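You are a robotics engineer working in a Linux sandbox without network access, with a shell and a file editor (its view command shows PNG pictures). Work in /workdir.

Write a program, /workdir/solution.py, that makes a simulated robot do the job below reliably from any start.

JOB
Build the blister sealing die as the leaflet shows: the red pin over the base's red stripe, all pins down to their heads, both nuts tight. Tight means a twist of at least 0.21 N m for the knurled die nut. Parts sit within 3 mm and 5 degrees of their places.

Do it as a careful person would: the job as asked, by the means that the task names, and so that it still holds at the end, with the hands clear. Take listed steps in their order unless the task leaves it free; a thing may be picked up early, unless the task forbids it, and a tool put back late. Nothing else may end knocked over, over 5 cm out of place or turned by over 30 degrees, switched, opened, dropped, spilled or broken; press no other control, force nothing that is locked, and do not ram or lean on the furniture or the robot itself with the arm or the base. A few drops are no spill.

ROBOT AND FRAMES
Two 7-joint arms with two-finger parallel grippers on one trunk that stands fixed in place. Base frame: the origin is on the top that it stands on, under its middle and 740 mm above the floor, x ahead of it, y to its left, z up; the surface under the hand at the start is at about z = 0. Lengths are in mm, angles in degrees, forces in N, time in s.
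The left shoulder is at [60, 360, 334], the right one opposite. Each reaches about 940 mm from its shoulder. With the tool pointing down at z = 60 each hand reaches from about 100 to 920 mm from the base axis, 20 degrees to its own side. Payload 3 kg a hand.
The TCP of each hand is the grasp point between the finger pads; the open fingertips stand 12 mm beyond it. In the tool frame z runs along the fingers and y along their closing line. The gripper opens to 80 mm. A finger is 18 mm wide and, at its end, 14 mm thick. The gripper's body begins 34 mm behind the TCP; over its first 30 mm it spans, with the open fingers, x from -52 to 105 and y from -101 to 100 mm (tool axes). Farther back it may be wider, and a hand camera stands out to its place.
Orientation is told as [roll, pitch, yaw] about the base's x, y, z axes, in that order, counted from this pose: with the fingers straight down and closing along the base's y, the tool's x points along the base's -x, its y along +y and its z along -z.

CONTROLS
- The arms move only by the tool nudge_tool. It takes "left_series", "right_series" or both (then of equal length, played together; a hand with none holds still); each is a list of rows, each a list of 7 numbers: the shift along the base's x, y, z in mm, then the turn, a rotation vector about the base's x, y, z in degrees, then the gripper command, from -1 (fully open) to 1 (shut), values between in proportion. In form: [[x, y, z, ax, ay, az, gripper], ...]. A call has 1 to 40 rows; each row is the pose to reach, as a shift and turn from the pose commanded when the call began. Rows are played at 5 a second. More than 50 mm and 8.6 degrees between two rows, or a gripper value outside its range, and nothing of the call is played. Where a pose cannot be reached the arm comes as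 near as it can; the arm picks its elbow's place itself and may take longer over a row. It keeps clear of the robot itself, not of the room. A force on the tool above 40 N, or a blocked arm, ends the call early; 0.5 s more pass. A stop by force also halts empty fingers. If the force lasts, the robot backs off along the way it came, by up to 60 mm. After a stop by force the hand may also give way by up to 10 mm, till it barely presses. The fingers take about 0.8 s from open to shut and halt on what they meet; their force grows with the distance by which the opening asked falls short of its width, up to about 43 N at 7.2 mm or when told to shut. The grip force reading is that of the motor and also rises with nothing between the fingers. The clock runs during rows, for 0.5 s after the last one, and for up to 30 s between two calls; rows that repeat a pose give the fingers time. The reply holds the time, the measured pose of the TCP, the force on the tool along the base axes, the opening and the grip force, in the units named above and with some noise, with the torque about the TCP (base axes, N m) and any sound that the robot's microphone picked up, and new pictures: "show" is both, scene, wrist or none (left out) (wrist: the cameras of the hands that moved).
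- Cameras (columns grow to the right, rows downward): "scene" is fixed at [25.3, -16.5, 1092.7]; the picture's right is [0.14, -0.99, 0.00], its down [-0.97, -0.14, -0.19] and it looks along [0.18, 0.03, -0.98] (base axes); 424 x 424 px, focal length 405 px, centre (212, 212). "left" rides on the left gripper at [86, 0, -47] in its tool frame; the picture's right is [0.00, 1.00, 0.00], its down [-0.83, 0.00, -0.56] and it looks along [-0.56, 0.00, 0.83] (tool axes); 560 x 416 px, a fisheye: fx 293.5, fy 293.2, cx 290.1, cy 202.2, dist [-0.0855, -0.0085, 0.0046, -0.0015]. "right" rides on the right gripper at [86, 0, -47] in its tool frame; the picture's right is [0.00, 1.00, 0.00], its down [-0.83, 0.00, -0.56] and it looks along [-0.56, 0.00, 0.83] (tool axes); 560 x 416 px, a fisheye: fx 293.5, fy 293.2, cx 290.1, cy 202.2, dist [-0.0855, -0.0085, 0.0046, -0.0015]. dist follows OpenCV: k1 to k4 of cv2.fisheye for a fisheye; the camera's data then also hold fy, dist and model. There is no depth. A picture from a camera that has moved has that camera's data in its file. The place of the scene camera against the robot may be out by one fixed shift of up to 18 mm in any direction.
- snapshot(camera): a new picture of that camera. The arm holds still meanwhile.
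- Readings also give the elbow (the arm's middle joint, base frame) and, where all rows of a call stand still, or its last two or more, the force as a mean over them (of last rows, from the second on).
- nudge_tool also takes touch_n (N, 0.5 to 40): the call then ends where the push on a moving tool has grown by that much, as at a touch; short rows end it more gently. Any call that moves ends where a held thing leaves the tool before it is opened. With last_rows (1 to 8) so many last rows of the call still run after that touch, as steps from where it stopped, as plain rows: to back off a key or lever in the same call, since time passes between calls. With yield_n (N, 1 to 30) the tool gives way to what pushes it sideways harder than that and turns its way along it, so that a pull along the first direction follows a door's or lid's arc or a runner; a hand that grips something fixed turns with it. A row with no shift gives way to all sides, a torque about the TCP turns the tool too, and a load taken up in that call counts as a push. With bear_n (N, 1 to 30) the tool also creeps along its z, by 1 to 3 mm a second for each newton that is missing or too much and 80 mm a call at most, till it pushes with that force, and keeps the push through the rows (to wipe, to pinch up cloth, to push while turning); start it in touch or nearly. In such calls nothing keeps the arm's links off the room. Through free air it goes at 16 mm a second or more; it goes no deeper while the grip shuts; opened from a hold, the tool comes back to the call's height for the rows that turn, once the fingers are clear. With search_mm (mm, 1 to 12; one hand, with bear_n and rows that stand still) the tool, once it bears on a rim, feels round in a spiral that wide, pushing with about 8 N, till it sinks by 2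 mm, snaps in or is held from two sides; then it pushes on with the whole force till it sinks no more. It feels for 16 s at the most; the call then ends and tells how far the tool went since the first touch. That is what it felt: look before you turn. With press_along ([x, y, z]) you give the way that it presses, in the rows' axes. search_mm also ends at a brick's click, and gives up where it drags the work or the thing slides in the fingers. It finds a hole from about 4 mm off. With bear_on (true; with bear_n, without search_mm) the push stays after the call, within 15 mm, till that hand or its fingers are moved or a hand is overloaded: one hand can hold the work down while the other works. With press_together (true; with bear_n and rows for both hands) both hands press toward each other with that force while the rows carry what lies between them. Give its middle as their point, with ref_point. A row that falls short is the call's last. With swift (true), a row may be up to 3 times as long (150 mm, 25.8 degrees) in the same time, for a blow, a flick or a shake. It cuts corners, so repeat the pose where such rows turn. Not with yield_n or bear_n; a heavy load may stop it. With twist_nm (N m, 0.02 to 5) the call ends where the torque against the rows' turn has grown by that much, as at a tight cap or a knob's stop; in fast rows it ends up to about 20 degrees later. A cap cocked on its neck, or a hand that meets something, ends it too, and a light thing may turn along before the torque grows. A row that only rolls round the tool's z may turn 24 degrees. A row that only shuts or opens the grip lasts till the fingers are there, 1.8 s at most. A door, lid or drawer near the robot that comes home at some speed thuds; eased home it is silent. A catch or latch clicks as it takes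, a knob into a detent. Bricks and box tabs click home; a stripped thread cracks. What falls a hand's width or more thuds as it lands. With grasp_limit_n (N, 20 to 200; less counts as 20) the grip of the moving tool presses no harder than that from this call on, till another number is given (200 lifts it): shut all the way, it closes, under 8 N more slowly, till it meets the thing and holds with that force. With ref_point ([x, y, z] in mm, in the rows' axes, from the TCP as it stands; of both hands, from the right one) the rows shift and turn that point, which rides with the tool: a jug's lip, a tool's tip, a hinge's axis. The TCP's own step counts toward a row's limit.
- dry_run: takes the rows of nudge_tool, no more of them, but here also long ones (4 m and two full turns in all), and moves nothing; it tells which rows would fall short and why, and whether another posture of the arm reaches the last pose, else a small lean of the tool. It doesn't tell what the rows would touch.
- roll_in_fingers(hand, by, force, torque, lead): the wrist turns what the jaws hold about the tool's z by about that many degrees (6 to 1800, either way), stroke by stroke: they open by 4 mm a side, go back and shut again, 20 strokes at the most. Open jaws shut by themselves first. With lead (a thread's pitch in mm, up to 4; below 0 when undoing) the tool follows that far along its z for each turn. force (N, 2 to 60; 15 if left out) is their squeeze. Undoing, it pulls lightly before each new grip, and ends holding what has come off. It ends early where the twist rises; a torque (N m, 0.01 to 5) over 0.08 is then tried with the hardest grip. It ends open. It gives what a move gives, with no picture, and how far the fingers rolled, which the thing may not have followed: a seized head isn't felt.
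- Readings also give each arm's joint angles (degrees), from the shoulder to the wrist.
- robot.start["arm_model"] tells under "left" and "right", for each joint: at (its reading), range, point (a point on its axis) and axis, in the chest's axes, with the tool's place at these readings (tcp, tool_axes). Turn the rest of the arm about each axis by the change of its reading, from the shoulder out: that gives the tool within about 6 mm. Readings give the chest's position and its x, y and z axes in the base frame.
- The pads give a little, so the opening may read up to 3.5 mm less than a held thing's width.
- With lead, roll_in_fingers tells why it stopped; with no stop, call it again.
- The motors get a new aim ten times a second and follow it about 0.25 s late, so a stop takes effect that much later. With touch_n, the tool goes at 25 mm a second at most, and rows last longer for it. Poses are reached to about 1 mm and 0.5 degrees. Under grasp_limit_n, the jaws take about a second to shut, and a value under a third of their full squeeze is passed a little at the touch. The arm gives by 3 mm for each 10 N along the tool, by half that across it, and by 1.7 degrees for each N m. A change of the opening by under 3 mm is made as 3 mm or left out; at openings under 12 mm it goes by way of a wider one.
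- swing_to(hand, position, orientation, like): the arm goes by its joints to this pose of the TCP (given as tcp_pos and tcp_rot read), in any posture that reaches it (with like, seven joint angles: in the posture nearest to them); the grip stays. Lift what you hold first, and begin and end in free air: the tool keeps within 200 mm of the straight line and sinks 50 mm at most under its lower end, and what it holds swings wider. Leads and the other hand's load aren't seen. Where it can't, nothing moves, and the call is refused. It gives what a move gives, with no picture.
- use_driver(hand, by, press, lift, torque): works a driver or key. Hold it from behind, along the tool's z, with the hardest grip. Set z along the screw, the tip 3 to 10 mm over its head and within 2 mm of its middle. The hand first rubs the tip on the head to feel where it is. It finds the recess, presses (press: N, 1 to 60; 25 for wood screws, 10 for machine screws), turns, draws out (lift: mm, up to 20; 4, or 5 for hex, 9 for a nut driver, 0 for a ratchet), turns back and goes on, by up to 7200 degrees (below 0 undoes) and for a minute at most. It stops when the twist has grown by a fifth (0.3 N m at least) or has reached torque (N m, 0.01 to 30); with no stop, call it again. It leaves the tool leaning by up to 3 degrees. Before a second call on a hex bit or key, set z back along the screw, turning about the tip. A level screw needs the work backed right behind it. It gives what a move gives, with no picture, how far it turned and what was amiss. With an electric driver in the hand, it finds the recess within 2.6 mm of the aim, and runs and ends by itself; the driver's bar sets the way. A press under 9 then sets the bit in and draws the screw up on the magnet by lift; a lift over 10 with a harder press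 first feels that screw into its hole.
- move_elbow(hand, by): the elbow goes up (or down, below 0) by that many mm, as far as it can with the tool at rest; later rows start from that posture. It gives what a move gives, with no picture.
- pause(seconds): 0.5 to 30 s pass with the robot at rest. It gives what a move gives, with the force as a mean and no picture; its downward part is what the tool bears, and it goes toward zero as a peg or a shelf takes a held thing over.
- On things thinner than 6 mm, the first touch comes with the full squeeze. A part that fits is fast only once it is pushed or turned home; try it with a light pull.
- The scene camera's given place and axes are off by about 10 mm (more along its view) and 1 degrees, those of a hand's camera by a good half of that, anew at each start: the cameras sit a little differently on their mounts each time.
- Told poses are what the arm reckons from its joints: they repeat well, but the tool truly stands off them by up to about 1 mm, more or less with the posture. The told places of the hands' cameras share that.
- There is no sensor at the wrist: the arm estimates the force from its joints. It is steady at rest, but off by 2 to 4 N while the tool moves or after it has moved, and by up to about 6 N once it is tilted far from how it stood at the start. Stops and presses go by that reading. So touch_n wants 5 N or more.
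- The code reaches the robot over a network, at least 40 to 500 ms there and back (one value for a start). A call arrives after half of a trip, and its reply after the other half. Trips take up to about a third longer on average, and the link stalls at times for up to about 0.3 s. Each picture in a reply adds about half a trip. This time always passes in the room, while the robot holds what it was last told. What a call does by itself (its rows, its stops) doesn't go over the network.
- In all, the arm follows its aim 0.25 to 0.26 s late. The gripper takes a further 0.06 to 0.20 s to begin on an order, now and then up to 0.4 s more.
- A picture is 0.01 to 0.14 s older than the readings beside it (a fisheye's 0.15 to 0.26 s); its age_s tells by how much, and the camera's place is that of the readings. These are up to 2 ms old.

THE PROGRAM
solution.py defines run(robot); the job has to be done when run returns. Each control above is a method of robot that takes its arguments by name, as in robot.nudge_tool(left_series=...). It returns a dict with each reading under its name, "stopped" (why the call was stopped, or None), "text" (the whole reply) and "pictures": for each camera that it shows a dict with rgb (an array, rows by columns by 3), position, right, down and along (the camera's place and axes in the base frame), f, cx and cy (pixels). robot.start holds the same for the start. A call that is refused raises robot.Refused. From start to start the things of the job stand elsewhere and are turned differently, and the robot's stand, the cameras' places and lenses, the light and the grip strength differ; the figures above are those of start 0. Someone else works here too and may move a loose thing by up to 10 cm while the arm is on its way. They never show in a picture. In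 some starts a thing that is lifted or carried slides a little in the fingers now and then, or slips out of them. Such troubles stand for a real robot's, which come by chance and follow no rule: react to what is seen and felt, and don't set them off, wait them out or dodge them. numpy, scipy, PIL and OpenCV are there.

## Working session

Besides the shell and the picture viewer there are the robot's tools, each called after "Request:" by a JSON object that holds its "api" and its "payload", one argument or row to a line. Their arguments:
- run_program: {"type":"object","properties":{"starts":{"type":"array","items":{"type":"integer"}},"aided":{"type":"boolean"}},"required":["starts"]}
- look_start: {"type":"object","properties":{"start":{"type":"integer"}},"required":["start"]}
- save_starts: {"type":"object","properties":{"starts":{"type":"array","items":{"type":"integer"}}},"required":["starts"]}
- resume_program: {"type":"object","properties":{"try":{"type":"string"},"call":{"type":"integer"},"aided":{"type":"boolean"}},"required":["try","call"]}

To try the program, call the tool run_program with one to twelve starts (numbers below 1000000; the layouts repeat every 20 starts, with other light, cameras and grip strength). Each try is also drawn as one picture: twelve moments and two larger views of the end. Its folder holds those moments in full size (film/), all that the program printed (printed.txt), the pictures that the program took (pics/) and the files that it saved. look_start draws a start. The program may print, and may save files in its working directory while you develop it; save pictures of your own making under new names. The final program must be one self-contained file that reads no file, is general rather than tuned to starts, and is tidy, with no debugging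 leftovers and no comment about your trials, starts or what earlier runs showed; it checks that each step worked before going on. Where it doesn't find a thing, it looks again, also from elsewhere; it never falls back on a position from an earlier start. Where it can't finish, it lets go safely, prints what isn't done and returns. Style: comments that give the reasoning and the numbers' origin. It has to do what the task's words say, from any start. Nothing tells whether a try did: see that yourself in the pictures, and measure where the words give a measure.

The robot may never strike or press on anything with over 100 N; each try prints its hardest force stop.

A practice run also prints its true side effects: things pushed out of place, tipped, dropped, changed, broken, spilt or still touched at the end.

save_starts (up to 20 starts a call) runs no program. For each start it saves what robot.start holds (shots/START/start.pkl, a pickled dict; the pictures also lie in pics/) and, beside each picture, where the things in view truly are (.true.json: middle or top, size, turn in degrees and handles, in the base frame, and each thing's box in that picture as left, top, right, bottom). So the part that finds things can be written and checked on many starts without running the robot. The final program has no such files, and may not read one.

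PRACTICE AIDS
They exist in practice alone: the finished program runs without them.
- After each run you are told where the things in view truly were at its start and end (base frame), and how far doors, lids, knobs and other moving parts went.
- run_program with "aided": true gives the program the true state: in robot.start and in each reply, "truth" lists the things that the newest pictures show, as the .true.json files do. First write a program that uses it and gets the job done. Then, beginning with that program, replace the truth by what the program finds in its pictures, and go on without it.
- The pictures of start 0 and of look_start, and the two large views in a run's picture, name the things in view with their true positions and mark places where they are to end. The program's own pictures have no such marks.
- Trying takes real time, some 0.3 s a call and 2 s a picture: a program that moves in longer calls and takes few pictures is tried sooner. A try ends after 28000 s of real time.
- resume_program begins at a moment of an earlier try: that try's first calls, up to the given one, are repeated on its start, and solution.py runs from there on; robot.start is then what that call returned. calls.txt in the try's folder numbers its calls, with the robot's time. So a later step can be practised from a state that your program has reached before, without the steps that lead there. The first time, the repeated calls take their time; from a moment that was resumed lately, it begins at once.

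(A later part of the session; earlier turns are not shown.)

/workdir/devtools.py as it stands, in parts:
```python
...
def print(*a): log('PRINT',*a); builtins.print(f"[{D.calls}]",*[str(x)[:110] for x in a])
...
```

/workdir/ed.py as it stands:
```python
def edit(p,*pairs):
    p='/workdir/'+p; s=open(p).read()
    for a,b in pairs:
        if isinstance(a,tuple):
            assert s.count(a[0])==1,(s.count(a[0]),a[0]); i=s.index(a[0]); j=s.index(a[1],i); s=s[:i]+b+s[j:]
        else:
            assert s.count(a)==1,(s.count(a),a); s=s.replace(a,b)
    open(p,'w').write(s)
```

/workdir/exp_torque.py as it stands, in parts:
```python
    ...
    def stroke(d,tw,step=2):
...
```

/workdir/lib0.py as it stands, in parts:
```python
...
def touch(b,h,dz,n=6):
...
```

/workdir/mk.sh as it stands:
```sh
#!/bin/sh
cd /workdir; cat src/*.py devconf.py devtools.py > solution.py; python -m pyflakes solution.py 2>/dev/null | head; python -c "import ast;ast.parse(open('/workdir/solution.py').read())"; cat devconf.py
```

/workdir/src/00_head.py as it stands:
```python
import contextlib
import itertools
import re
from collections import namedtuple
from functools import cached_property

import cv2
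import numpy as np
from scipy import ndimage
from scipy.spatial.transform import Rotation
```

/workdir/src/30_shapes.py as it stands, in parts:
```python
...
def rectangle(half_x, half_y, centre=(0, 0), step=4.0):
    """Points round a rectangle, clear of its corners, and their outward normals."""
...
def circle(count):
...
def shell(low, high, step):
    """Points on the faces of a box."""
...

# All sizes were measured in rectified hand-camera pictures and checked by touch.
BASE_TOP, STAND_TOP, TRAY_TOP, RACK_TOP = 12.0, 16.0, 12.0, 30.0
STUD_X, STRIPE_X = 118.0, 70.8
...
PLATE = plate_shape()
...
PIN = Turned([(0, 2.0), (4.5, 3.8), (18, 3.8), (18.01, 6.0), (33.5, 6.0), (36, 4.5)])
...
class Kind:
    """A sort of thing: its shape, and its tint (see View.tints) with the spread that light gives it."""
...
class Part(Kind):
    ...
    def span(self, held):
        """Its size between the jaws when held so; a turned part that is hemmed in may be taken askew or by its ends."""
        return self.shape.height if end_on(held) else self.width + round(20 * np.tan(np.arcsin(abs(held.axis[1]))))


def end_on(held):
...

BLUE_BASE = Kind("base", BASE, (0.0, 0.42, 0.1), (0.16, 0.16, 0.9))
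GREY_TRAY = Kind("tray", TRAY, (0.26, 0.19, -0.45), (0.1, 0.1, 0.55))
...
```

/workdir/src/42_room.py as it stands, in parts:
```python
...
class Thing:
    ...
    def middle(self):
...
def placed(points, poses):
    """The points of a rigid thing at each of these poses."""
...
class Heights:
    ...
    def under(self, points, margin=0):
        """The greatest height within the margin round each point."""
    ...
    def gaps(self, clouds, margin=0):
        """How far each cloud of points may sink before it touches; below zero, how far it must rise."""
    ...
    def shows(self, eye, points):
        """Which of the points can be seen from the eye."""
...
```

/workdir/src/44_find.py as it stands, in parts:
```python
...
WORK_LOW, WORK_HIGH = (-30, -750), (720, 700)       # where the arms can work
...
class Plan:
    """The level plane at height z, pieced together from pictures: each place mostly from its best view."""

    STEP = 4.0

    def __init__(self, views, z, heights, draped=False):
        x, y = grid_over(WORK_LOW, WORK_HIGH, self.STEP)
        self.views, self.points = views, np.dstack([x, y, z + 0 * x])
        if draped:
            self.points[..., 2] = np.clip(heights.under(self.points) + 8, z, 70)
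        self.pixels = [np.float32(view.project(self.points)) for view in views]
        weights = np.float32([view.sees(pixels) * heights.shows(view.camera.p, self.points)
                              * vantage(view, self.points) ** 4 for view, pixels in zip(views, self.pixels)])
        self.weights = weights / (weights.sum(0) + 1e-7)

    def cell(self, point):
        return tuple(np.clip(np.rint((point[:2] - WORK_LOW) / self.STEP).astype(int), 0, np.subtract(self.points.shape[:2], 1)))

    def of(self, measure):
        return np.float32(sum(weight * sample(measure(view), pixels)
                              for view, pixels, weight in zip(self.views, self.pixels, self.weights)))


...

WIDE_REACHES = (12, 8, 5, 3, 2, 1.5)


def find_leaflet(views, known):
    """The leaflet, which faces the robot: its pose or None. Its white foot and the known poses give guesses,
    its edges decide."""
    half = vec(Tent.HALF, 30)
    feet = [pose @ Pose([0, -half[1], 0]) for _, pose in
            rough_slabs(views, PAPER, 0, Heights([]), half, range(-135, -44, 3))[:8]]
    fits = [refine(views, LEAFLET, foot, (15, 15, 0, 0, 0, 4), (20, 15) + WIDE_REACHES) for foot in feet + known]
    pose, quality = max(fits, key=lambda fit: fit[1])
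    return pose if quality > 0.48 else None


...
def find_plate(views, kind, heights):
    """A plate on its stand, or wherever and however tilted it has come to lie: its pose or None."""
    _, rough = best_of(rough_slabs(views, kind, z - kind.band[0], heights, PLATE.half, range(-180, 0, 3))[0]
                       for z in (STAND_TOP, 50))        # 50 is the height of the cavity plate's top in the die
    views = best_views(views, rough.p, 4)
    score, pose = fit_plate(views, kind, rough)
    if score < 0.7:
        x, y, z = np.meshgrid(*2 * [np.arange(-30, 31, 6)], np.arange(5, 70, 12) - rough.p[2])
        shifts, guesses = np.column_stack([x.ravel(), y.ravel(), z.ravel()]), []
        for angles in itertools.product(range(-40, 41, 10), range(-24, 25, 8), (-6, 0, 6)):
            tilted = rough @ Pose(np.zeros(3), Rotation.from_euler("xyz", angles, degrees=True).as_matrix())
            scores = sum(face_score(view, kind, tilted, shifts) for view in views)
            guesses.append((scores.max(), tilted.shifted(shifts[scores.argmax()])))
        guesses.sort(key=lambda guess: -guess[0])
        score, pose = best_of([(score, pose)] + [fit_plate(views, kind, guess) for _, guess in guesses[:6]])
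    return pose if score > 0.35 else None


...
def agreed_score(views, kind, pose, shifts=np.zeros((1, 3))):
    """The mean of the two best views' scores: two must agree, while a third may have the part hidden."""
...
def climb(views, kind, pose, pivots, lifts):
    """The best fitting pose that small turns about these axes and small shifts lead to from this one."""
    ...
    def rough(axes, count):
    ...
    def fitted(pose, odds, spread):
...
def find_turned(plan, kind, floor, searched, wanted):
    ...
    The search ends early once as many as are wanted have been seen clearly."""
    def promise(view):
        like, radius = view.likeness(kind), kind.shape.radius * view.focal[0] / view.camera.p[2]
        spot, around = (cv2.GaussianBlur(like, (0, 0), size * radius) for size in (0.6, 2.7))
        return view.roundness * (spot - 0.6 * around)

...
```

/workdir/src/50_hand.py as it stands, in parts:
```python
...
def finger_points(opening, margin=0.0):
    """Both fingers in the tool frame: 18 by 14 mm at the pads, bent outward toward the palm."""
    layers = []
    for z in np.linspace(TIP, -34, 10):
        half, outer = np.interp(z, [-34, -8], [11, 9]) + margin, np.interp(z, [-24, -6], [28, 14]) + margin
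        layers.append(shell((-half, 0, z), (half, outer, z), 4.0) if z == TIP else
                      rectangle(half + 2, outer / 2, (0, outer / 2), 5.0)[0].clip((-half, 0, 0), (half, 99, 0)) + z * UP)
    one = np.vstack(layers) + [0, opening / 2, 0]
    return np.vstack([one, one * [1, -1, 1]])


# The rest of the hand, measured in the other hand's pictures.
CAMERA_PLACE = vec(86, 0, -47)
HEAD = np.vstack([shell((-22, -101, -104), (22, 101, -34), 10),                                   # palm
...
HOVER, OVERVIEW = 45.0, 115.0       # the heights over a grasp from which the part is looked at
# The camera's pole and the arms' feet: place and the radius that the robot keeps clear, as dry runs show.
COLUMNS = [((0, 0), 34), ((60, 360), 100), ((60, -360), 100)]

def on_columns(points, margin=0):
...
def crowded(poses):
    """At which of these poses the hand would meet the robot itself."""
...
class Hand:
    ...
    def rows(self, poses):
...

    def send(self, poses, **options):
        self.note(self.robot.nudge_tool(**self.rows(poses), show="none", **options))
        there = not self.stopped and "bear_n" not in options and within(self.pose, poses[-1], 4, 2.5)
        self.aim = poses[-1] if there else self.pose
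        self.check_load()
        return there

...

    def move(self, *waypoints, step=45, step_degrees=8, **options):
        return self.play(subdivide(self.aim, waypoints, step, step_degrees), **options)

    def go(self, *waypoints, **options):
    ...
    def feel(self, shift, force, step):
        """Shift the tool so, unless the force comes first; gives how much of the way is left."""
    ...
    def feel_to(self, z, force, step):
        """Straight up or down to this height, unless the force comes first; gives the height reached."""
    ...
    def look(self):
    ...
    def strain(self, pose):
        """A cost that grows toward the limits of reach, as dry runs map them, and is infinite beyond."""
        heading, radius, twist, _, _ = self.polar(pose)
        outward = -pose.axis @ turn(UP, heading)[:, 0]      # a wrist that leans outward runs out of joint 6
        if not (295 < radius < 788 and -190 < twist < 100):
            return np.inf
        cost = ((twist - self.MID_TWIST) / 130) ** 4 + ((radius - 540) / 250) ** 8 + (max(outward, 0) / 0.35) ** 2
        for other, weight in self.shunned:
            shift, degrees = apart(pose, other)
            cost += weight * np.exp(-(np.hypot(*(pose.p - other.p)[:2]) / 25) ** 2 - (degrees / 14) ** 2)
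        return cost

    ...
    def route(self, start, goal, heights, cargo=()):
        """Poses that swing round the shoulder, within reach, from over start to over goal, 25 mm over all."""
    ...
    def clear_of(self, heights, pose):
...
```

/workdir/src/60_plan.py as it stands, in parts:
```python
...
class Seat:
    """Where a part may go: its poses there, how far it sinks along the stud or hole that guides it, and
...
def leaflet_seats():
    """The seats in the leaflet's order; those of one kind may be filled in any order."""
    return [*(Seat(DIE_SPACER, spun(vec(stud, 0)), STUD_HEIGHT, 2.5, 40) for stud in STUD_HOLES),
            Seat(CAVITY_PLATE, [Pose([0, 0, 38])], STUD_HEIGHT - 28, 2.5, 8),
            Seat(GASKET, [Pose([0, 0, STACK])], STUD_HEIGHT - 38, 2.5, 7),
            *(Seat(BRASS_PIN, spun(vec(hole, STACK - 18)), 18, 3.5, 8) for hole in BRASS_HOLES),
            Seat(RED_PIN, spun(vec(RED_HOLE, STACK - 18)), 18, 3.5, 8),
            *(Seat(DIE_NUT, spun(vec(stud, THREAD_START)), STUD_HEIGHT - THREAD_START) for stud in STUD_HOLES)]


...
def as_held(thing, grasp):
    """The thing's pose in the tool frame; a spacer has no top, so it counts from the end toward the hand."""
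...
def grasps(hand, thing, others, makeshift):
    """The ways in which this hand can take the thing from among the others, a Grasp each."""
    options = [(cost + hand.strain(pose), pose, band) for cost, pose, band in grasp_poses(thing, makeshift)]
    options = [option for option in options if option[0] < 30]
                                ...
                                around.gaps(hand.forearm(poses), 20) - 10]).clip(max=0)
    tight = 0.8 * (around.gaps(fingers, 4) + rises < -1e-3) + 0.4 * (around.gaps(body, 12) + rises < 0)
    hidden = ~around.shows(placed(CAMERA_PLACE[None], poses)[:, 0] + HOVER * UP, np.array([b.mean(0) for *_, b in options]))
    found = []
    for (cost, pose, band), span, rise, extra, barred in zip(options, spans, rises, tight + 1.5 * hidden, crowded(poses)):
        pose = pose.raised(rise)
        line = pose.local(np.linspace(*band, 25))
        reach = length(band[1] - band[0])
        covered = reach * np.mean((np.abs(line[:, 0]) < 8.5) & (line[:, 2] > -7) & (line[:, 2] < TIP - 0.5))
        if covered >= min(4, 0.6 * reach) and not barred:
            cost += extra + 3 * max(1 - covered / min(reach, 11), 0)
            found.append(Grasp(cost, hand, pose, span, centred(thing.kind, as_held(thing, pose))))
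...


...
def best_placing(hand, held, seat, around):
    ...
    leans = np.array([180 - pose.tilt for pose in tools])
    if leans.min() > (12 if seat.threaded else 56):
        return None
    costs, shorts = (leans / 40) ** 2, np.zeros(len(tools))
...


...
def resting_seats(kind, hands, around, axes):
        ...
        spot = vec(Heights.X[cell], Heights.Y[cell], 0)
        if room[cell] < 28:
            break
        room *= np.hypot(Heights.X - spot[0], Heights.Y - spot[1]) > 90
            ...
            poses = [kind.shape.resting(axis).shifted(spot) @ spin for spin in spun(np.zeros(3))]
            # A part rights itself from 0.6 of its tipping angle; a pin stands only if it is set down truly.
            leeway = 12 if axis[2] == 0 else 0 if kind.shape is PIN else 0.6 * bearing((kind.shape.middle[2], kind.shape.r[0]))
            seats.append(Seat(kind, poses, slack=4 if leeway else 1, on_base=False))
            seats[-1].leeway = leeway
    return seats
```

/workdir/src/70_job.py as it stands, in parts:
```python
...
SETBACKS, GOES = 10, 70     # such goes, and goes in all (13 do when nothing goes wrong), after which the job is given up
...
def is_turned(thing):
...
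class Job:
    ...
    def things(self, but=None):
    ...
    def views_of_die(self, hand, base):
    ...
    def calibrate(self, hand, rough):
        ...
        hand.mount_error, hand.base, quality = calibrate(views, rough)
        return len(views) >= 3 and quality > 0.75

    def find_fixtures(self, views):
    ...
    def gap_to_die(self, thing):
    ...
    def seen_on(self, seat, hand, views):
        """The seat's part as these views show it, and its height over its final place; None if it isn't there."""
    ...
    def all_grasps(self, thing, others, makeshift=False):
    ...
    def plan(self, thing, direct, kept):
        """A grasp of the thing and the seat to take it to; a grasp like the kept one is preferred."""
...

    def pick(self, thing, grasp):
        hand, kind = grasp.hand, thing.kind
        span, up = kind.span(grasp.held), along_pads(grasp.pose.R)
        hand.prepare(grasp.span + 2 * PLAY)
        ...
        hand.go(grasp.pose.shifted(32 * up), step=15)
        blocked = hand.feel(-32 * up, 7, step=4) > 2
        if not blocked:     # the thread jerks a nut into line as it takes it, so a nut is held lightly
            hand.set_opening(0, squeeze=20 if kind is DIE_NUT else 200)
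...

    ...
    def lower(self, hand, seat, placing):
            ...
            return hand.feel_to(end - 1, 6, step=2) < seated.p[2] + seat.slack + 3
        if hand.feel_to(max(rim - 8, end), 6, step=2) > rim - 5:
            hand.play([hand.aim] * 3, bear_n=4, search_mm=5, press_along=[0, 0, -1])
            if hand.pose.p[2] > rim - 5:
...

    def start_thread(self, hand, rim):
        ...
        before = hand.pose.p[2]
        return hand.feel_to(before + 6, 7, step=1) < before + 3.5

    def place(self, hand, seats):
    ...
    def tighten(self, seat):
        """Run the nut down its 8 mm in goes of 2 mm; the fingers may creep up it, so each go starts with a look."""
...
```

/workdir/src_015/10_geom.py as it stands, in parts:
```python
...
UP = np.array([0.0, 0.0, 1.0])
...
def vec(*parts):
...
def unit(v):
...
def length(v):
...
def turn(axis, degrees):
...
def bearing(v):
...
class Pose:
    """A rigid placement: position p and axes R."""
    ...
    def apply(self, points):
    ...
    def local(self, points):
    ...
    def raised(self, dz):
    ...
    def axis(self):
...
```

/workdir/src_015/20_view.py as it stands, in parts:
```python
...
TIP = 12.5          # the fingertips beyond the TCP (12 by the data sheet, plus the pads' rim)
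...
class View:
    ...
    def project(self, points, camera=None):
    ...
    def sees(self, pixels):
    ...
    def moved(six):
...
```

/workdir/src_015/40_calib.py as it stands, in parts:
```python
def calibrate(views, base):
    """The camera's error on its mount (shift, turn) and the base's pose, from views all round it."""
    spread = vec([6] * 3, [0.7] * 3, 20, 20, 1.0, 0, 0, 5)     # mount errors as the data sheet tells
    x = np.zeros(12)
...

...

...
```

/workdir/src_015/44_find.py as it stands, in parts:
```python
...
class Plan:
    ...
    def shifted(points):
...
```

```bash
cd /workdir; for r in 023_start15 024_start14 025_start1; do grep -h "PRINT\|PLAN\|END" runs/$r/log.txt | cut -c1-210; echo; done; cat > devconf.py <<'E'

DROP_P={'all':0.3}; MAX_DROPS=4; TIGHTEN=False; SEED=2; FRUITLESS=0; RESUME=None
E
./mk.sh; du -sh runs
```

```text
[66 732s] within_reach PLAN gasket at [ 220.5 -365.6   43.1] tilt 14.7 az -83 yaw -82.7 -> left cost 3.1+0.1 grasp [ 269.7 -344.1   52.8] rpy [  0.2   0.  -82.8] place [ 288.2 -112.6   60.9] rpy [  0.  -14.6 -9
[75 751s] within_reach PLAN gasket at [ 220.6 -366.2   42.3] tilt 14.5 az -83 yaw -82.7 -> left cost 2.5+0.1 grasp [ 269.7 -344.7   51.9] rpy [  0.1   0.  -82.7] place [ 288.2 -112.6   60.9] rpy [ -0.  -14.5 -9
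[103 802s] PRINT Not done: a brass pin is not fitted; a brass pin is not fitted; a brass pin is not fitted; a red pin is not fitted; a nut is not fitted; a nut is not fitted
[103 802s] END cpu 21 MB 279

[61 480s] within_reach PLAN brass pin at [ 356.3 -173.6   20.2] tilt 117.0 az 15 yaw -136.9 -> left cost 2.0+0.7 grasp [ 378.9 -167.7   16.3] rpy [  0.  -20.  179.6] place [413.5 296.7  13.1] rpy [-5.9  7.8 -0.
[70 525s] within_reach PLAN brass pin at [ 356.5 -173.8   19.8] tilt 110.8 az 16 yaw -112.4 -> left cost 1.4+0.4 grasp [ 380.  -166.8   16.3] rpy [   0.   -20.  -178.5] place [411.9 295.9  11.4] rpy [0.8 1.5 0.
[92 583s] within_reach PLAN brass pin at [436. 296.   6.] tilt 90.0 az 180 yaw 90.0 -> right cost 3.6+3.1 grasp [409.8 296.   17.3] rpy [   0.   40. -180.] place [ 345.8 -180.6   63.8] rpy [  0.  -50.  104.7] s
[102 599s] within_reach PLAN brass pin at [434.4 294.7   7.1] tilt 90.0 az 179 yaw 28.2 -> right cost 2.1+3.1 grasp [408.2 295.   17.3] rpy [  0.   40.  179.3] place [ 345.5 -179.5   63.8] rpy [  0.  -50.  104.
[127 643s] within_reach PLAN brass pin at [492.2 199.4  -0.3] tilt 0.0 yaw 0.0 -> left cost 0.3+0.0 grasp [492.2 199.4  33.2] rpy [  0.   0. -60.] place [ 255.8 -129.3   71.7] rpy [   0.     0.  -120.1] short 0
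[135 654s] within_reach PLAN brass pin at [492.3 200.6   1.5] tilt 0.0 yaw 0.0 -> left cost -0.6+0.0 grasp [492.3 200.6  35. ] rpy [  0.   0. -60.] place [ 255.8 -129.3   71.7] rpy [   0.     0.  -120.1] short 
[159 694s] PRINT Not done: a red pin is not fitted; a nut is not fitted; a nut is not fitted
[159 694s] END cpu 75 MB 281

[65 533s] within_reach PLAN gasket at [ 257.8 -145.4   56.2] tilt 0.0 yaw -89.5 -> left cost 0.7+0.0 grasp [ 295.3 -145.1   63.7] rpy [ -0.    0.  -89.5] place [286.6 -79.8  63. ] rpy [  0.   -0.  -90.1] short 
[73 546s] within_reach PLAN gasket at [ 258.1 -145.2   55.9] tilt 0.1 yaw -89.6 -> left cost -0.1+0.0 grasp [ 295.6 -144.9   63.8] rpy [  0.1   0.  -89.6] place [286.6 -79.8  63.3] rpy [  0.    0.1 -90.1] short
[98 584s] PRINT Not done: a brass pin is not fitted; a brass pin is not fitted; a brass pin is not fitted; a red pin is not fitted; a nut is not fitted; a nut is not fitted
[98 584s] END cpu 15 MB 282


DROP_P={'all':0.3}; MAX_DROPS=4; TIGHTEN=False; SEED=2; FRUITLESS=0; RESUME=None
1.9G	runs
```

```bash
cd /workdir
cp -r src src_before_tidy; awk 'length>120{print FILENAME":"FNR": "length}' src/*.py | wc -l; awk 'length>120{print FILENAME":"FNR": "$0}' src/*.py; cat src/*.py > /tmp/final.py; python -m pyflakes /tmp/final.py; python - <<'E'
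import re,ast
s=open('/tmp/final.py').read()
t=ast.parse(s)
names=set()
for n in ast.walk(t):
    if isinstance(n,(ast.FunctionDef,ast.ClassDef)): names.add(n.name)
    if isinstance(n,ast.Name) and isinstance(n.ctx,ast.Store): names.add(n.id)
    if isinstance(n,ast.Attribute) and isinstance(n.ctx,ast.Store): names.add(n.attr)
print([n for n in names if len(re.findall(r'\b'+n+r'\b',s))<2])
E
```

```text
20
src/20_view.py:86:         amount, net = (cv2.GaussianBlur(np.float32(e), (0, 0), 7) for e in (np.linalg.norm(self.edges, axis=2), self.edges))
src/30_shapes.py:63:         lines = [(run * [1, 0, 0], vec(1, 0, 0))] + [(rise * slope + [s * self.HALF, 0, 0], unit(slope)) for s in (-1, 1)]
src/44_find.py:35:         return tuple(np.clip(np.rint((point[:2] - WORK_LOW) / self.STEP).astype(int), 0, np.subtract(self.points.shape[:2], 1)))
src/44_find.py:178:         trials = [pose] + [Pose(middle, turn(pivot, degrees)) @ pose.shifted(-middle) for pivot in pivots for degrees in (-8, 8)]
src/44_find.py:215:             fits += [fitted(climb(views, kind, pose, [UP, np.cross(UP, pose.axis + 1e-6)], (-3, 0, 3)), odds, (3, 3, 2, 12, 12, 12))
src/50_hand.py:9:                       rectangle(half + 2, outer / 2, (0, outer / 2), 5.0)[0].clip((-half, 0, 0), (half, 99, 0)) + z * UP)
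src/50_hand.py:192:         short = [int(row) for rows in re.findall(r"fall short: row ([\d, ]+)", text) for row in re.findall(r"\d+", rows)]
src/50_hand.py:249:         return self.clear_of(heights, grasp.shifted(OVERVIEW * UP + np.clip(600 - radius, -70, 0) * turn(UP, heading)[:, 0]))
src/60_plan.py:72:     leans = range(-30, 31, 5) if kind.shape is PLATE else [0, *(s * lean for lean in (10, 20, 30, 40, 45, 50) for s in (-1, 1))]
src/60_plan.py:117:     spans = [thing.kind.span(as_held(thing, pose)) + round(2 * abs(pose.local(band.mean(0))[1])) for _, pose, band in options]
src/60_plan.py:125:     hidden = ~around.shows(placed(CAMERA_PLACE[None], poses)[:, 0] + HOVER * UP, np.array([b.mean(0) for *_, b in options]))
src/60_plan.py:127:     for (cost, pose, band), span, rise, extra, barred in zip(options, spans, rises, tight + 1.5 * hidden, crowded(poses)):
src/60_plan.py:217:             leeway = 12 if axis[2] == 0 else 0 if kind.shape is PIN else 0.6 * bearing((kind.shape.middle[2], kind.shape.r[0]))
src/70_job.py:12: SETBACKS, GOES = 10, 70     # such goes, and goes in all (13 do when nothing goes wrong), after which the job is given up
src/70_job.py:162:         searched = on_bench & (floor.under(plan.points) < 60) & (fitted.under(plan.points) == 0) & ~on_columns(plan.points, 15)
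src/70_job.py:253:                     rest.cost = plan[0].cost + plan[1].cost + plan[2].cost + length(rest.local[0].p - thing.pose.p) / 1000
src/70_job.py:267:                     options.append(grasp._replace(cost=grasp.cost + 0.3 * (grasp.hand is not self.active) - 0.6 * bool(same)))
src/70_job.py:284:         legs = [hand.route(hand.aim, overview, airspace), [hand.clear_of(airspace, grasp.pose.raised(HOVER))], [grasp.pose],
src/70_job.py:433:         return [thing for thing in self.loose if is_turned(thing) and self.gap_to_die(thing) < (25 if thing.pose.tilt < 20 else 70)
src/70_job.py:473:         seen = self.seen_on(seat, hand, [hand.look()])[0] or self.seen_on(seat, hand, self.views_of_die(hand, hand.base))[0]
['__matmul__']
python3.13: No module named pyflakes
```

```bash
cd /workdir && python - <<'E'
from ed import edit
edit('src/00_head.py',("import contextlib\n",'''"""Builds the blister sealing die in the leaflet's order: two spacers, cavity plate, gasket, three brass pins,
the red pin over the base's red stripe, and two nuts, turned tight.

All places come from the hand cameras: the known outline of each thing is fitted to the edges in the pictures.
One arm works at a time while the other is parked. Each part is looked at closely before it is taken and again in
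the fingers, felt down onto its seat, and checked there. After any trouble (a part moved, slipped or not seated)
the program takes stock of the table anew and goes on from what it sees.

Lengths are in mm, angles in degrees and forces in N. Scores of fits run from 0 to 1; costs of grasps are
without unit, about 1 for each thing that makes a grasp less sure.
"""
import contextlib
'''))
edit('src/20_view.py',
("""        amount, net = (cv2.GaussianBlur(np.float32(e), (0, 0), 7) for e in (np.linalg.norm(self.edges, axis=2), self.edges))
        return amount - np.linalg.norm(net, axis=2)
""","""        amount = cv2.GaussianBlur(np.linalg.norm(self.edges, axis=2), (0, 0), 7)
        return amount - np.linalg.norm(cv2.GaussianBlur(self.edges, (0, 0), 7), axis=2)
"""))
edit('src/30_shapes.py',
("""        lines = [(run * [1, 0, 0], vec(1, 0, 0))] + [(rise * slope + [s * self.HALF, 0, 0], unit(slope)) for s in (-1, 1)]
""","""        lines = [(run * [1, 0, 0], vec(1, 0, 0))]
        lines += [(rise * slope + [side * self.HALF, 0, 0], unit(slope)) for side in (-1, 1)]
"""),
("# All sizes were measured in rectified hand-camera pictures and checked by touch.\n",
 "# The sizes here and below are the things' own, measured in rectified pictures; heights also by touch.\n"),
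("""BLUE_BASE = Kind("base",""","""# Each tint is the middle of the thing's colours in light and shade; the spread takes in both.
BLUE_BASE = Kind("base","""),
('''        """Its size between the jaws when held so; a turned part that is hemmed in may be taken askew or by its ends."""
        return self.shape.height if end_on(held) else self.width + round(20 * np.tan(np.arcsin(abs(held.axis[1]))))
''','''        """Its size between the jaws when held so; a part that is hemmed in may be taken askew or by its ends."""
        if end_on(held):
            return self.shape.height
        return self.width + round(20 * np.tan(np.arcsin(abs(held.axis[1]))))      # across pads about 20 mm wide
'''))
edit('src/40_calib.py',("def calibrate(views, base):\n","# ------------------------------------------------------------------ calibrating a hand's camera\n\ndef calibrate(views, base):\n"),
('''    """The camera's error on its mount (shift, turn) and the base's pose, from views all round it."""
''','''    """From views all round the base: the camera's error on its mount, the base's pose, and the fit's quality."""
'''))
edit('src/44_find.py',
("""        return tuple(np.clip(np.rint((point[:2] - WORK_LOW) / self.STEP).astype(int), 0, np.subtract(self.points.shape[:2], 1)))
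""","""        cell = np.rint((point[:2] - WORK_LOW) / self.STEP).astype(int)
        return tuple(np.clip(cell, 0, np.subtract(self.points.shape[:2], 1)))
"""),
('''    """The level plane at height z, pieced together from pictures: each place mostly from its best view."""
''','''    """The level plane at height z, pieced together from pictures: each place mostly from its best view.
    A draped plan is lifted over known things, to where a small part would lie on them."""
'''),
("WIDE_REACHES = (12, 8, 5, 3, 2, 1.5)\n","WIDE_REACHES = (12, 8, 5, 3, 2, 1.5)        # pixels within which an edge is sought, round by round\n"),
("    return pose if quality > 0.48 else None\n","    return pose if quality > 0.48 else None     # about half of its outline must lie on edges\n"),
("    if score < 0.7:\n        x, y, z","    if score < 0.7:     # less than a level plate in full view scores, so it may be tilted\n        x, y, z"),
("""        trials = [pose] + [Pose(middle, turn(pivot, degrees)) @ pose.shifted(-middle) for pivot in pivots for degrees in (-8, 8)]
""","""        trials = [pose] + [Pose(middle, turn(pivot, degrees)) @ pose.shifted(-middle)
                           for pivot in pivots for degrees in (-8, 8)]
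"""),
("""            fits += [fitted(climb(views, kind, pose, [UP, np.cross(UP, pose.axis + 1e-6)], (-3, 0, 3)), odds, (3, 3, 2, 12, 12, 12))
                     for pose in lying[:1] + rough([*(circle(10) + UP), *(circle(10) - 0.6 * UP)], 2)]
""","""            for pose in lying[:1] + rough([*(circle(10) + UP), *(circle(10) - 0.6 * UP)], 2):
                pose = climb(views, kind, pose, [UP, np.cross(UP, pose.axis + 1e-6)], (-3, 0, 3))
                fits.append(fitted(pose, odds, (3, 3, 2, 12, 12, 12)))
"""),
("""    def promise(view):
""","""    def promise(view):      # a round spot of the kind's colour and size
"""))
edit('src/50_hand.py',
("""        layers.append(shell((-half, 0, z), (half, outer, z), 4.0) if z == TIP else
                      rectangle(half + 2, outer / 2, (0, outer / 2), 5.0)[0].clip((-half, 0, 0), (half, 99, 0)) + z * UP)
""","""        rim = rectangle(half + 2, outer / 2, (0, outer / 2), 5.0)[0].clip((-half, 0, 0), (half, outer, 0))
        layers.append(shell((-half, 0, z), (half, outer, z), 4.0) if z == TIP else rim + z * UP)
"""),
("# The rest of the hand, measured in the other hand's pictures.\n","# The rest of the hand: within the data sheet's bounds, its pieces as the other hand's camera shows them.\n"),
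("# The camera's pole and the arms' feet: place and the radius that the robot keeps clear, as dry runs show.\n",
 "# The scene camera's pole and the arms' feet: the place, and the radius that the robot keeps its hands out of.\n"),
("""        short = [int(row) for rows in re.findall(r"fall short: row ([\\d, ]+)", text) for row in re.findall(r"\\d+", rows)]
""","""        short = [int(row) for row in re.findall(r"\\d+", " ".join(re.findall(r"fall short: row ([\\d, ]+)", text)))]
"""),
('''        """A cost that grows toward the limits of reach, as dry runs map them, and is infinite beyond."""
''','''        """A cost that grows toward the limits of reach and is infinite beyond. With the tool about upright, the
        elbow's range keeps the wrist 295 to 788 mm from the shoulder; the last joint is left 19 degrees to spare."""
'''),
("""        return self.clear_of(heights, grasp.shifted(OVERVIEW * UP + np.clip(600 - radius, -70, 0) * turn(UP, heading)[:, 0]))
""","""        inward = np.clip(600 - radius, -70, 0) * turn(UP, heading)[:, 0]
        return self.clear_of(heights, grasp.shifted(OVERVIEW * UP + inward))
"""),
("""    def send(self, poses, **options):
""","""    def send(self, poses, **options):
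        \"\"\"One call of rows. The hand counts as there within a few times its accuracy of 1 mm and 0.5 degrees.\"\"\"
"""),
("""    def move(self, *waypoints, step=45, step_degrees=8, **options):
""","""    def move(self, *waypoints, step=45, step_degrees=8, **options):
        \"\"\"Go through these poses, in rows that stay under the limit of 50 mm and 8.6 degrees.\"\"\"
"""))
edit('src/60_plan.py',
("""    leans = range(-30, 31, 5) if kind.shape is PLATE else [0, *(s * lean for lean in (10, 20, 30, 40, 45, 50) for s in (-1, 1))]
""","""    # A lying part is taken leaning by about 45 degrees and set down leaning the other way, which stands it up.
    leans = [0, *(sign * lean for lean in (10, 20, 30, 40, 45, 50) for sign in (-1, 1))]
    if kind.shape is PLATE:
        leans = range(-30, 31, 5)
"""),
("""    spans = [thing.kind.span(as_held(thing, pose)) + round(2 * abs(pose.local(band.mean(0))[1])) for _, pose, band in options]
""","""    targets = np.array([band.mean(0) for *_, band in options])
    spans = [thing.kind.span(as_held(thing, pose)) + round(2 * abs(pose.local(target)[1]))
             for pose, target in zip(poses, targets)]
"""),
("""    tight = 0.8 * (around.gaps(fingers, 4) + rises < -1e-3) + 0.4 * (around.gaps(body, 12) + rises < 0)
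    hidden = ~around.shows(placed(CAMERA_PLACE[None], poses)[:, 0] + HOVER * UP, np.array([b.mean(0) for *_, b in options]))
    found = []
    for (cost, pose, band), span, rise, extra, barred in zip(options, spans, rises, tight + 1.5 * hidden, crowded(poses)):
        pose = pose.raised(rise)
""","""    # A close shave costs extra, and so does a grasp whose target the camera can't see on the way.
    extras = 0.8 * (around.gaps(fingers, 4) + rises < -1e-3) + 0.4 * (around.gaps(body, 12) + rises < 0)
    extras += 1.5 * ~around.shows(placed(CAMERA_PLACE[None], poses)[:, 0] + HOVER * UP, targets)
    found = []
    for (cost, pose, band), span, rise, extra, barred in zip(options, spans, rises, extras, crowded(poses)):
        pose = pose.raised(rise)
"""),
("""        if covered >= min(4, 0.6 * reach) and not barred:
""","""        if covered >= min(4, 0.6 * reach) and not barred:       # the length of band that is between the pads
"""),
("""    if leans.min() > (12 if seat.threaded else 56):
""","""    # Beyond 56 degrees the wrist comes down on the table; a nut's stroke would swing a leaning hand round.
    if leans.min() > (12 if seat.threaded else 56):
"""),
("""            # A part rights itself from 0.6 of its tipping angle; a pin stands only if it is set down truly.
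            leeway = 12 if axis[2] == 0 else 0 if kind.shape is PIN else 0.6 * bearing((kind.shape.middle[2], kind.shape.r[0]))
            seats.append(Seat(kind, poses, slack=4 if leeway else 1, on_base=False))
""","""            # A part rights itself from 0.6 of its tipping angle; a pin stands only if it is set down truly.
            tipping = 0 if kind.shape is PIN else bearing((kind.shape.middle[2], kind.shape.r[0]))
            leeway = 0.6 * tipping if axis[2] else 12
            seats.append(Seat(kind, poses, slack=4 if leeway else 1, on_base=False))
"""),
("        if room[cell] < 28:\n","        if room[cell] < 28:     # too little for the open fingers\n"),
("""    '''""" if False else '''    """The seats in the leaflet's order; those of one kind may be filled in any order."""
''','''    """The seats in the leaflet's order; those of one kind may be filled in any order. Parts are let go just short
    of the end, since a push on the loose plates rocks them."""
'''))
edit('src/70_job.py',
("SETBACKS, GOES = 10, 70     # such goes, and goes in all (13 do when nothing goes wrong), after which the job is given up\n",
 "SETBACKS = 10               # such goes after which the job is given up\nGOES = 70                   # and goes in all; 13 do when nothing goes wrong\n"),
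("""        searched = on_bench & (floor.under(plan.points) < 60) & (fitted.under(plan.points) == 0) & ~on_columns(plan.points, 15)
""","""        searched = on_bench & (floor.under(plan.points) < 60) & (fitted.under(plan.points) == 0)     # not the leaflet
        searched &= ~on_columns(plan.points, 15)
"""),
("""                    rest.cost = plan[0].cost + plan[1].cost + plan[2].cost + length(rest.local[0].p - thing.pose.p) / 1000
""","""                    rest.cost = sum(step.cost for step in plan) + length(rest.local[0].p - thing.pose.p) / 1000
"""),
("""                    options.append(grasp._replace(cost=grasp.cost + 0.3 * (grasp.hand is not self.active) - 0.6 * bool(same)))
""","""                    change = 0.3 * (grasp.hand is not self.active) - 0.6 * bool(same)
                    options.append(grasp._replace(cost=grasp.cost + change))
"""),
("""        legs = [hand.route(hand.aim, overview, airspace), [hand.clear_of(airspace, grasp.pose.raised(HOVER))], [grasp.pose],
                onward, stroke, [stroke[-1].raised(70)]]
""","""        hover = hand.clear_of(airspace, grasp.pose.raised(HOVER))
        legs = [hand.route(hand.aim, overview, airspace), [hover], [grasp.pose], onward, stroke, [stroke[-1].raised(70)]]
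"""),
("""        return [thing for thing in self.loose if is_turned(thing) and self.gap_to_die(thing) < (25 if thing.pose.tilt < 20 else 70)
                and all(grasp.cost > 2.5 for grasp in self.all_grasps(thing, self.things(but=thing) + [stack]))]
""","""        # A part that has fallen over is taken with a leaning hand, which needs more room.
        near = [thing for thing in self.loose
                if is_turned(thing) and self.gap_to_die(thing) < (25 if thing.pose.tilt < 20 else 70)]
        return [thing for thing in near
                if all(grasp.cost > 2.5 for grasp in self.all_grasps(thing, self.things(but=thing) + [stack]))]
"""),
("""        seen = self.seen_on(seat, hand, [hand.look()])[0] or self.seen_on(seat, hand, self.views_of_die(hand, hand.base))[0]
""","""        seen = (self.seen_on(seat, hand, [hand.look()])[0]
                or self.seen_on(seat, hand, self.views_of_die(hand, hand.base))[0])
"""),
("""        return len(views) >= 3 and quality > 0.75
""","""        return len(views) >= 3 and quality > 0.75       # fewer views can't tell the camera's error from the base's
"""),
("""    def pick(self, thing, grasp):
        hand, kind""","""    def pick(self, thing, grasp):
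        \"\"\"Feel down round the thing, shut the jaws, check their opening, and lift.\"\"\"
        hand, kind"""),
("""        blocked = hand.feel(-32 * up, 7, step=4) > 2
""","""        blocked = hand.feel(-32 * up, 7, step=4) > 2        # the force reading is off by up to 4 N in motion
"""),
("""        if hand.feel_to(max(rim - 8, end), 6, step=2) > rim - 5:
""","""        if hand.feel_to(max(rim - 8, end), 6, step=2) > rim - 5:        # it stands on the rim
"""),
("""        return hand.feel_to(before + 6, 7, step=1) < before + 3.5
""","""        return hand.feel_to(before + 6, 7, step=1) < before + 3.5       # the arm itself gives 2 mm under 7 N
"""))
E
awk 'length>120{print FILENAME":"FNR": "$0}' src/*.py; cat src/*.py > /tmp/final.py; wc -l /tmp/final.py; python -c "import ast;ast.parse(open('/tmp/final.py').read())"; grep -n -i "trial\|start [0-9]\|run [0-9]\|dry run" /tmp/final.py; sed -n 1,14p src/40_calib.py | head -5; tail -4 src/30_shapes.py | cat -A | cut -c1-60; python -m pycodestyle --version; python -m flake8 --version
```

```text
src/70_job.py:288:         legs = [hand.route(hand.aim, overview, airspace), [hover], [grasp.pose], onward, stroke, [stroke[-1].raised(70)]]
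1938 /tmp/final.py
277:            trial = moved(six)
278:            return np.concatenate([((v.project(trial.apply(points)) - target) * normals).sum(1)
754:        trials = [pose] + [Pose(middle, turn(pivot, degrees)) @ pose.shifted(-middle)
756:        scores = np.array([agreed_score(views, kind, trial, shifts) for trial in trials])
759:        trial, shift = np.unravel_index(scores.argmax(), scores.shape)
760:        best, pose = scores.max(), trials[trial].shifted(shifts[shift])
1642:        """Try the whole way in a dry run; the end that fails is shunned from then on."""
# ------------------------------------------------------------------ calibrating a hand's camera

def calibrate(views, base):
    """From views all round the base: the camera's error on its mount, the base's pose, and the fit's quality."""
    spread = vec([6] * 3, [0.7] * 3, 20, 20, 1.0, 0, 0, 5)     # mount errors as the data sheet tells
BRASS_PIN = Part("brass pin", PIN, (0.37, -0.43, -0.25), (0.
RED_PIN = Part("red pin", PIN, (1.25, 0.08, -0.35), (0.45, 0
$
$
python3.13: No module named pycodestyle
python3.13: No module named flake8
```

```bash
cd /workdir && python - <<'E'
from ed import edit
edit('src/70_job.py',
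("""        hover = hand.clear_of(airspace, grasp.pose.raised(HOVER))
        legs = [hand.route(hand.aim, overview, airspace), [hover], [grasp.pose], onward, stroke, [stroke[-1].raised(70)]]
""","""        legs = [hand.route(hand.aim, overview, airspace), [hand.clear_of(airspace, grasp.pose.raised(HOVER))],
                [grasp.pose], onward, stroke, [stroke[-1].raised(70)]]
"""))
edit('src/20_view.py',("            trial = moved(six)\n","            tried = moved(six)\n"),("v.project(trial.apply(points))","v.project(tried.apply(points))"))
edit('src/44_find.py',
("""        trials = [pose] + [Pose(middle, turn(pivot, degrees)) @ pose.shifted(-middle)
                           for pivot in pivots for degrees in (-8, 8)]
        scores = np.array([agreed_score(views, kind, trial, shifts) for trial in trials])
""","""        options = [pose] + [Pose(middle, turn(pivot, degrees)) @ pose.shifted(-middle)
                            for pivot in pivots for degrees in (-8, 8)]
        scores = np.array([agreed_score(views, kind, option, shifts) for option in options])
"""),
("""        trial, shift = np.unravel_index(scores.argmax(), scores.shape)
        best, pose = scores.max(), trials[trial].shifted(shifts[shift])
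""","""        option, shift = np.unravel_index(scores.argmax(), scores.shape)
        best, pose = scores.max(), options[option].shifted(shifts[shift])
"""))
E
awk 'length>120{print FILENAME":"FNR": "$0}' src/*.py; ./mk.sh; (timeout 500 python tplan.py q 0 12 > /tmp/p0.txt 2>&1 &  timeout 500 python tstock.py 0 1 '019_start14' > /tmp/a0.txt 2>&1; wait); tail -5 /tmp/p0.txt | cut -c1-250; cat /tmp/a0.txt | cut -c1-250
```

```text
DROP_P={'all':0.3}; MAX_DROPS=4; TIGHTEN=False; SEED=2; FRUITLESS=0; RESUME=None
0
12
   hemmed [323.83 -58.     1.2 ]
   brass  l 0.2+0.5 [308. -58.  28.] [  10. -180.] -> [ 385. -101.   31.] [-27. -75.] short 0 REST 6.2s
   gasket l 1.6+0.3 [ 268. -465.   27.] [-20. -90.] -> [ 288. -130.   61.] [-20. -90.] short 0  0.7s
start14 243 21s brass pin@[372 -169 11]/112 err 0.6 dt 2 s 0.43 f 0.39
```

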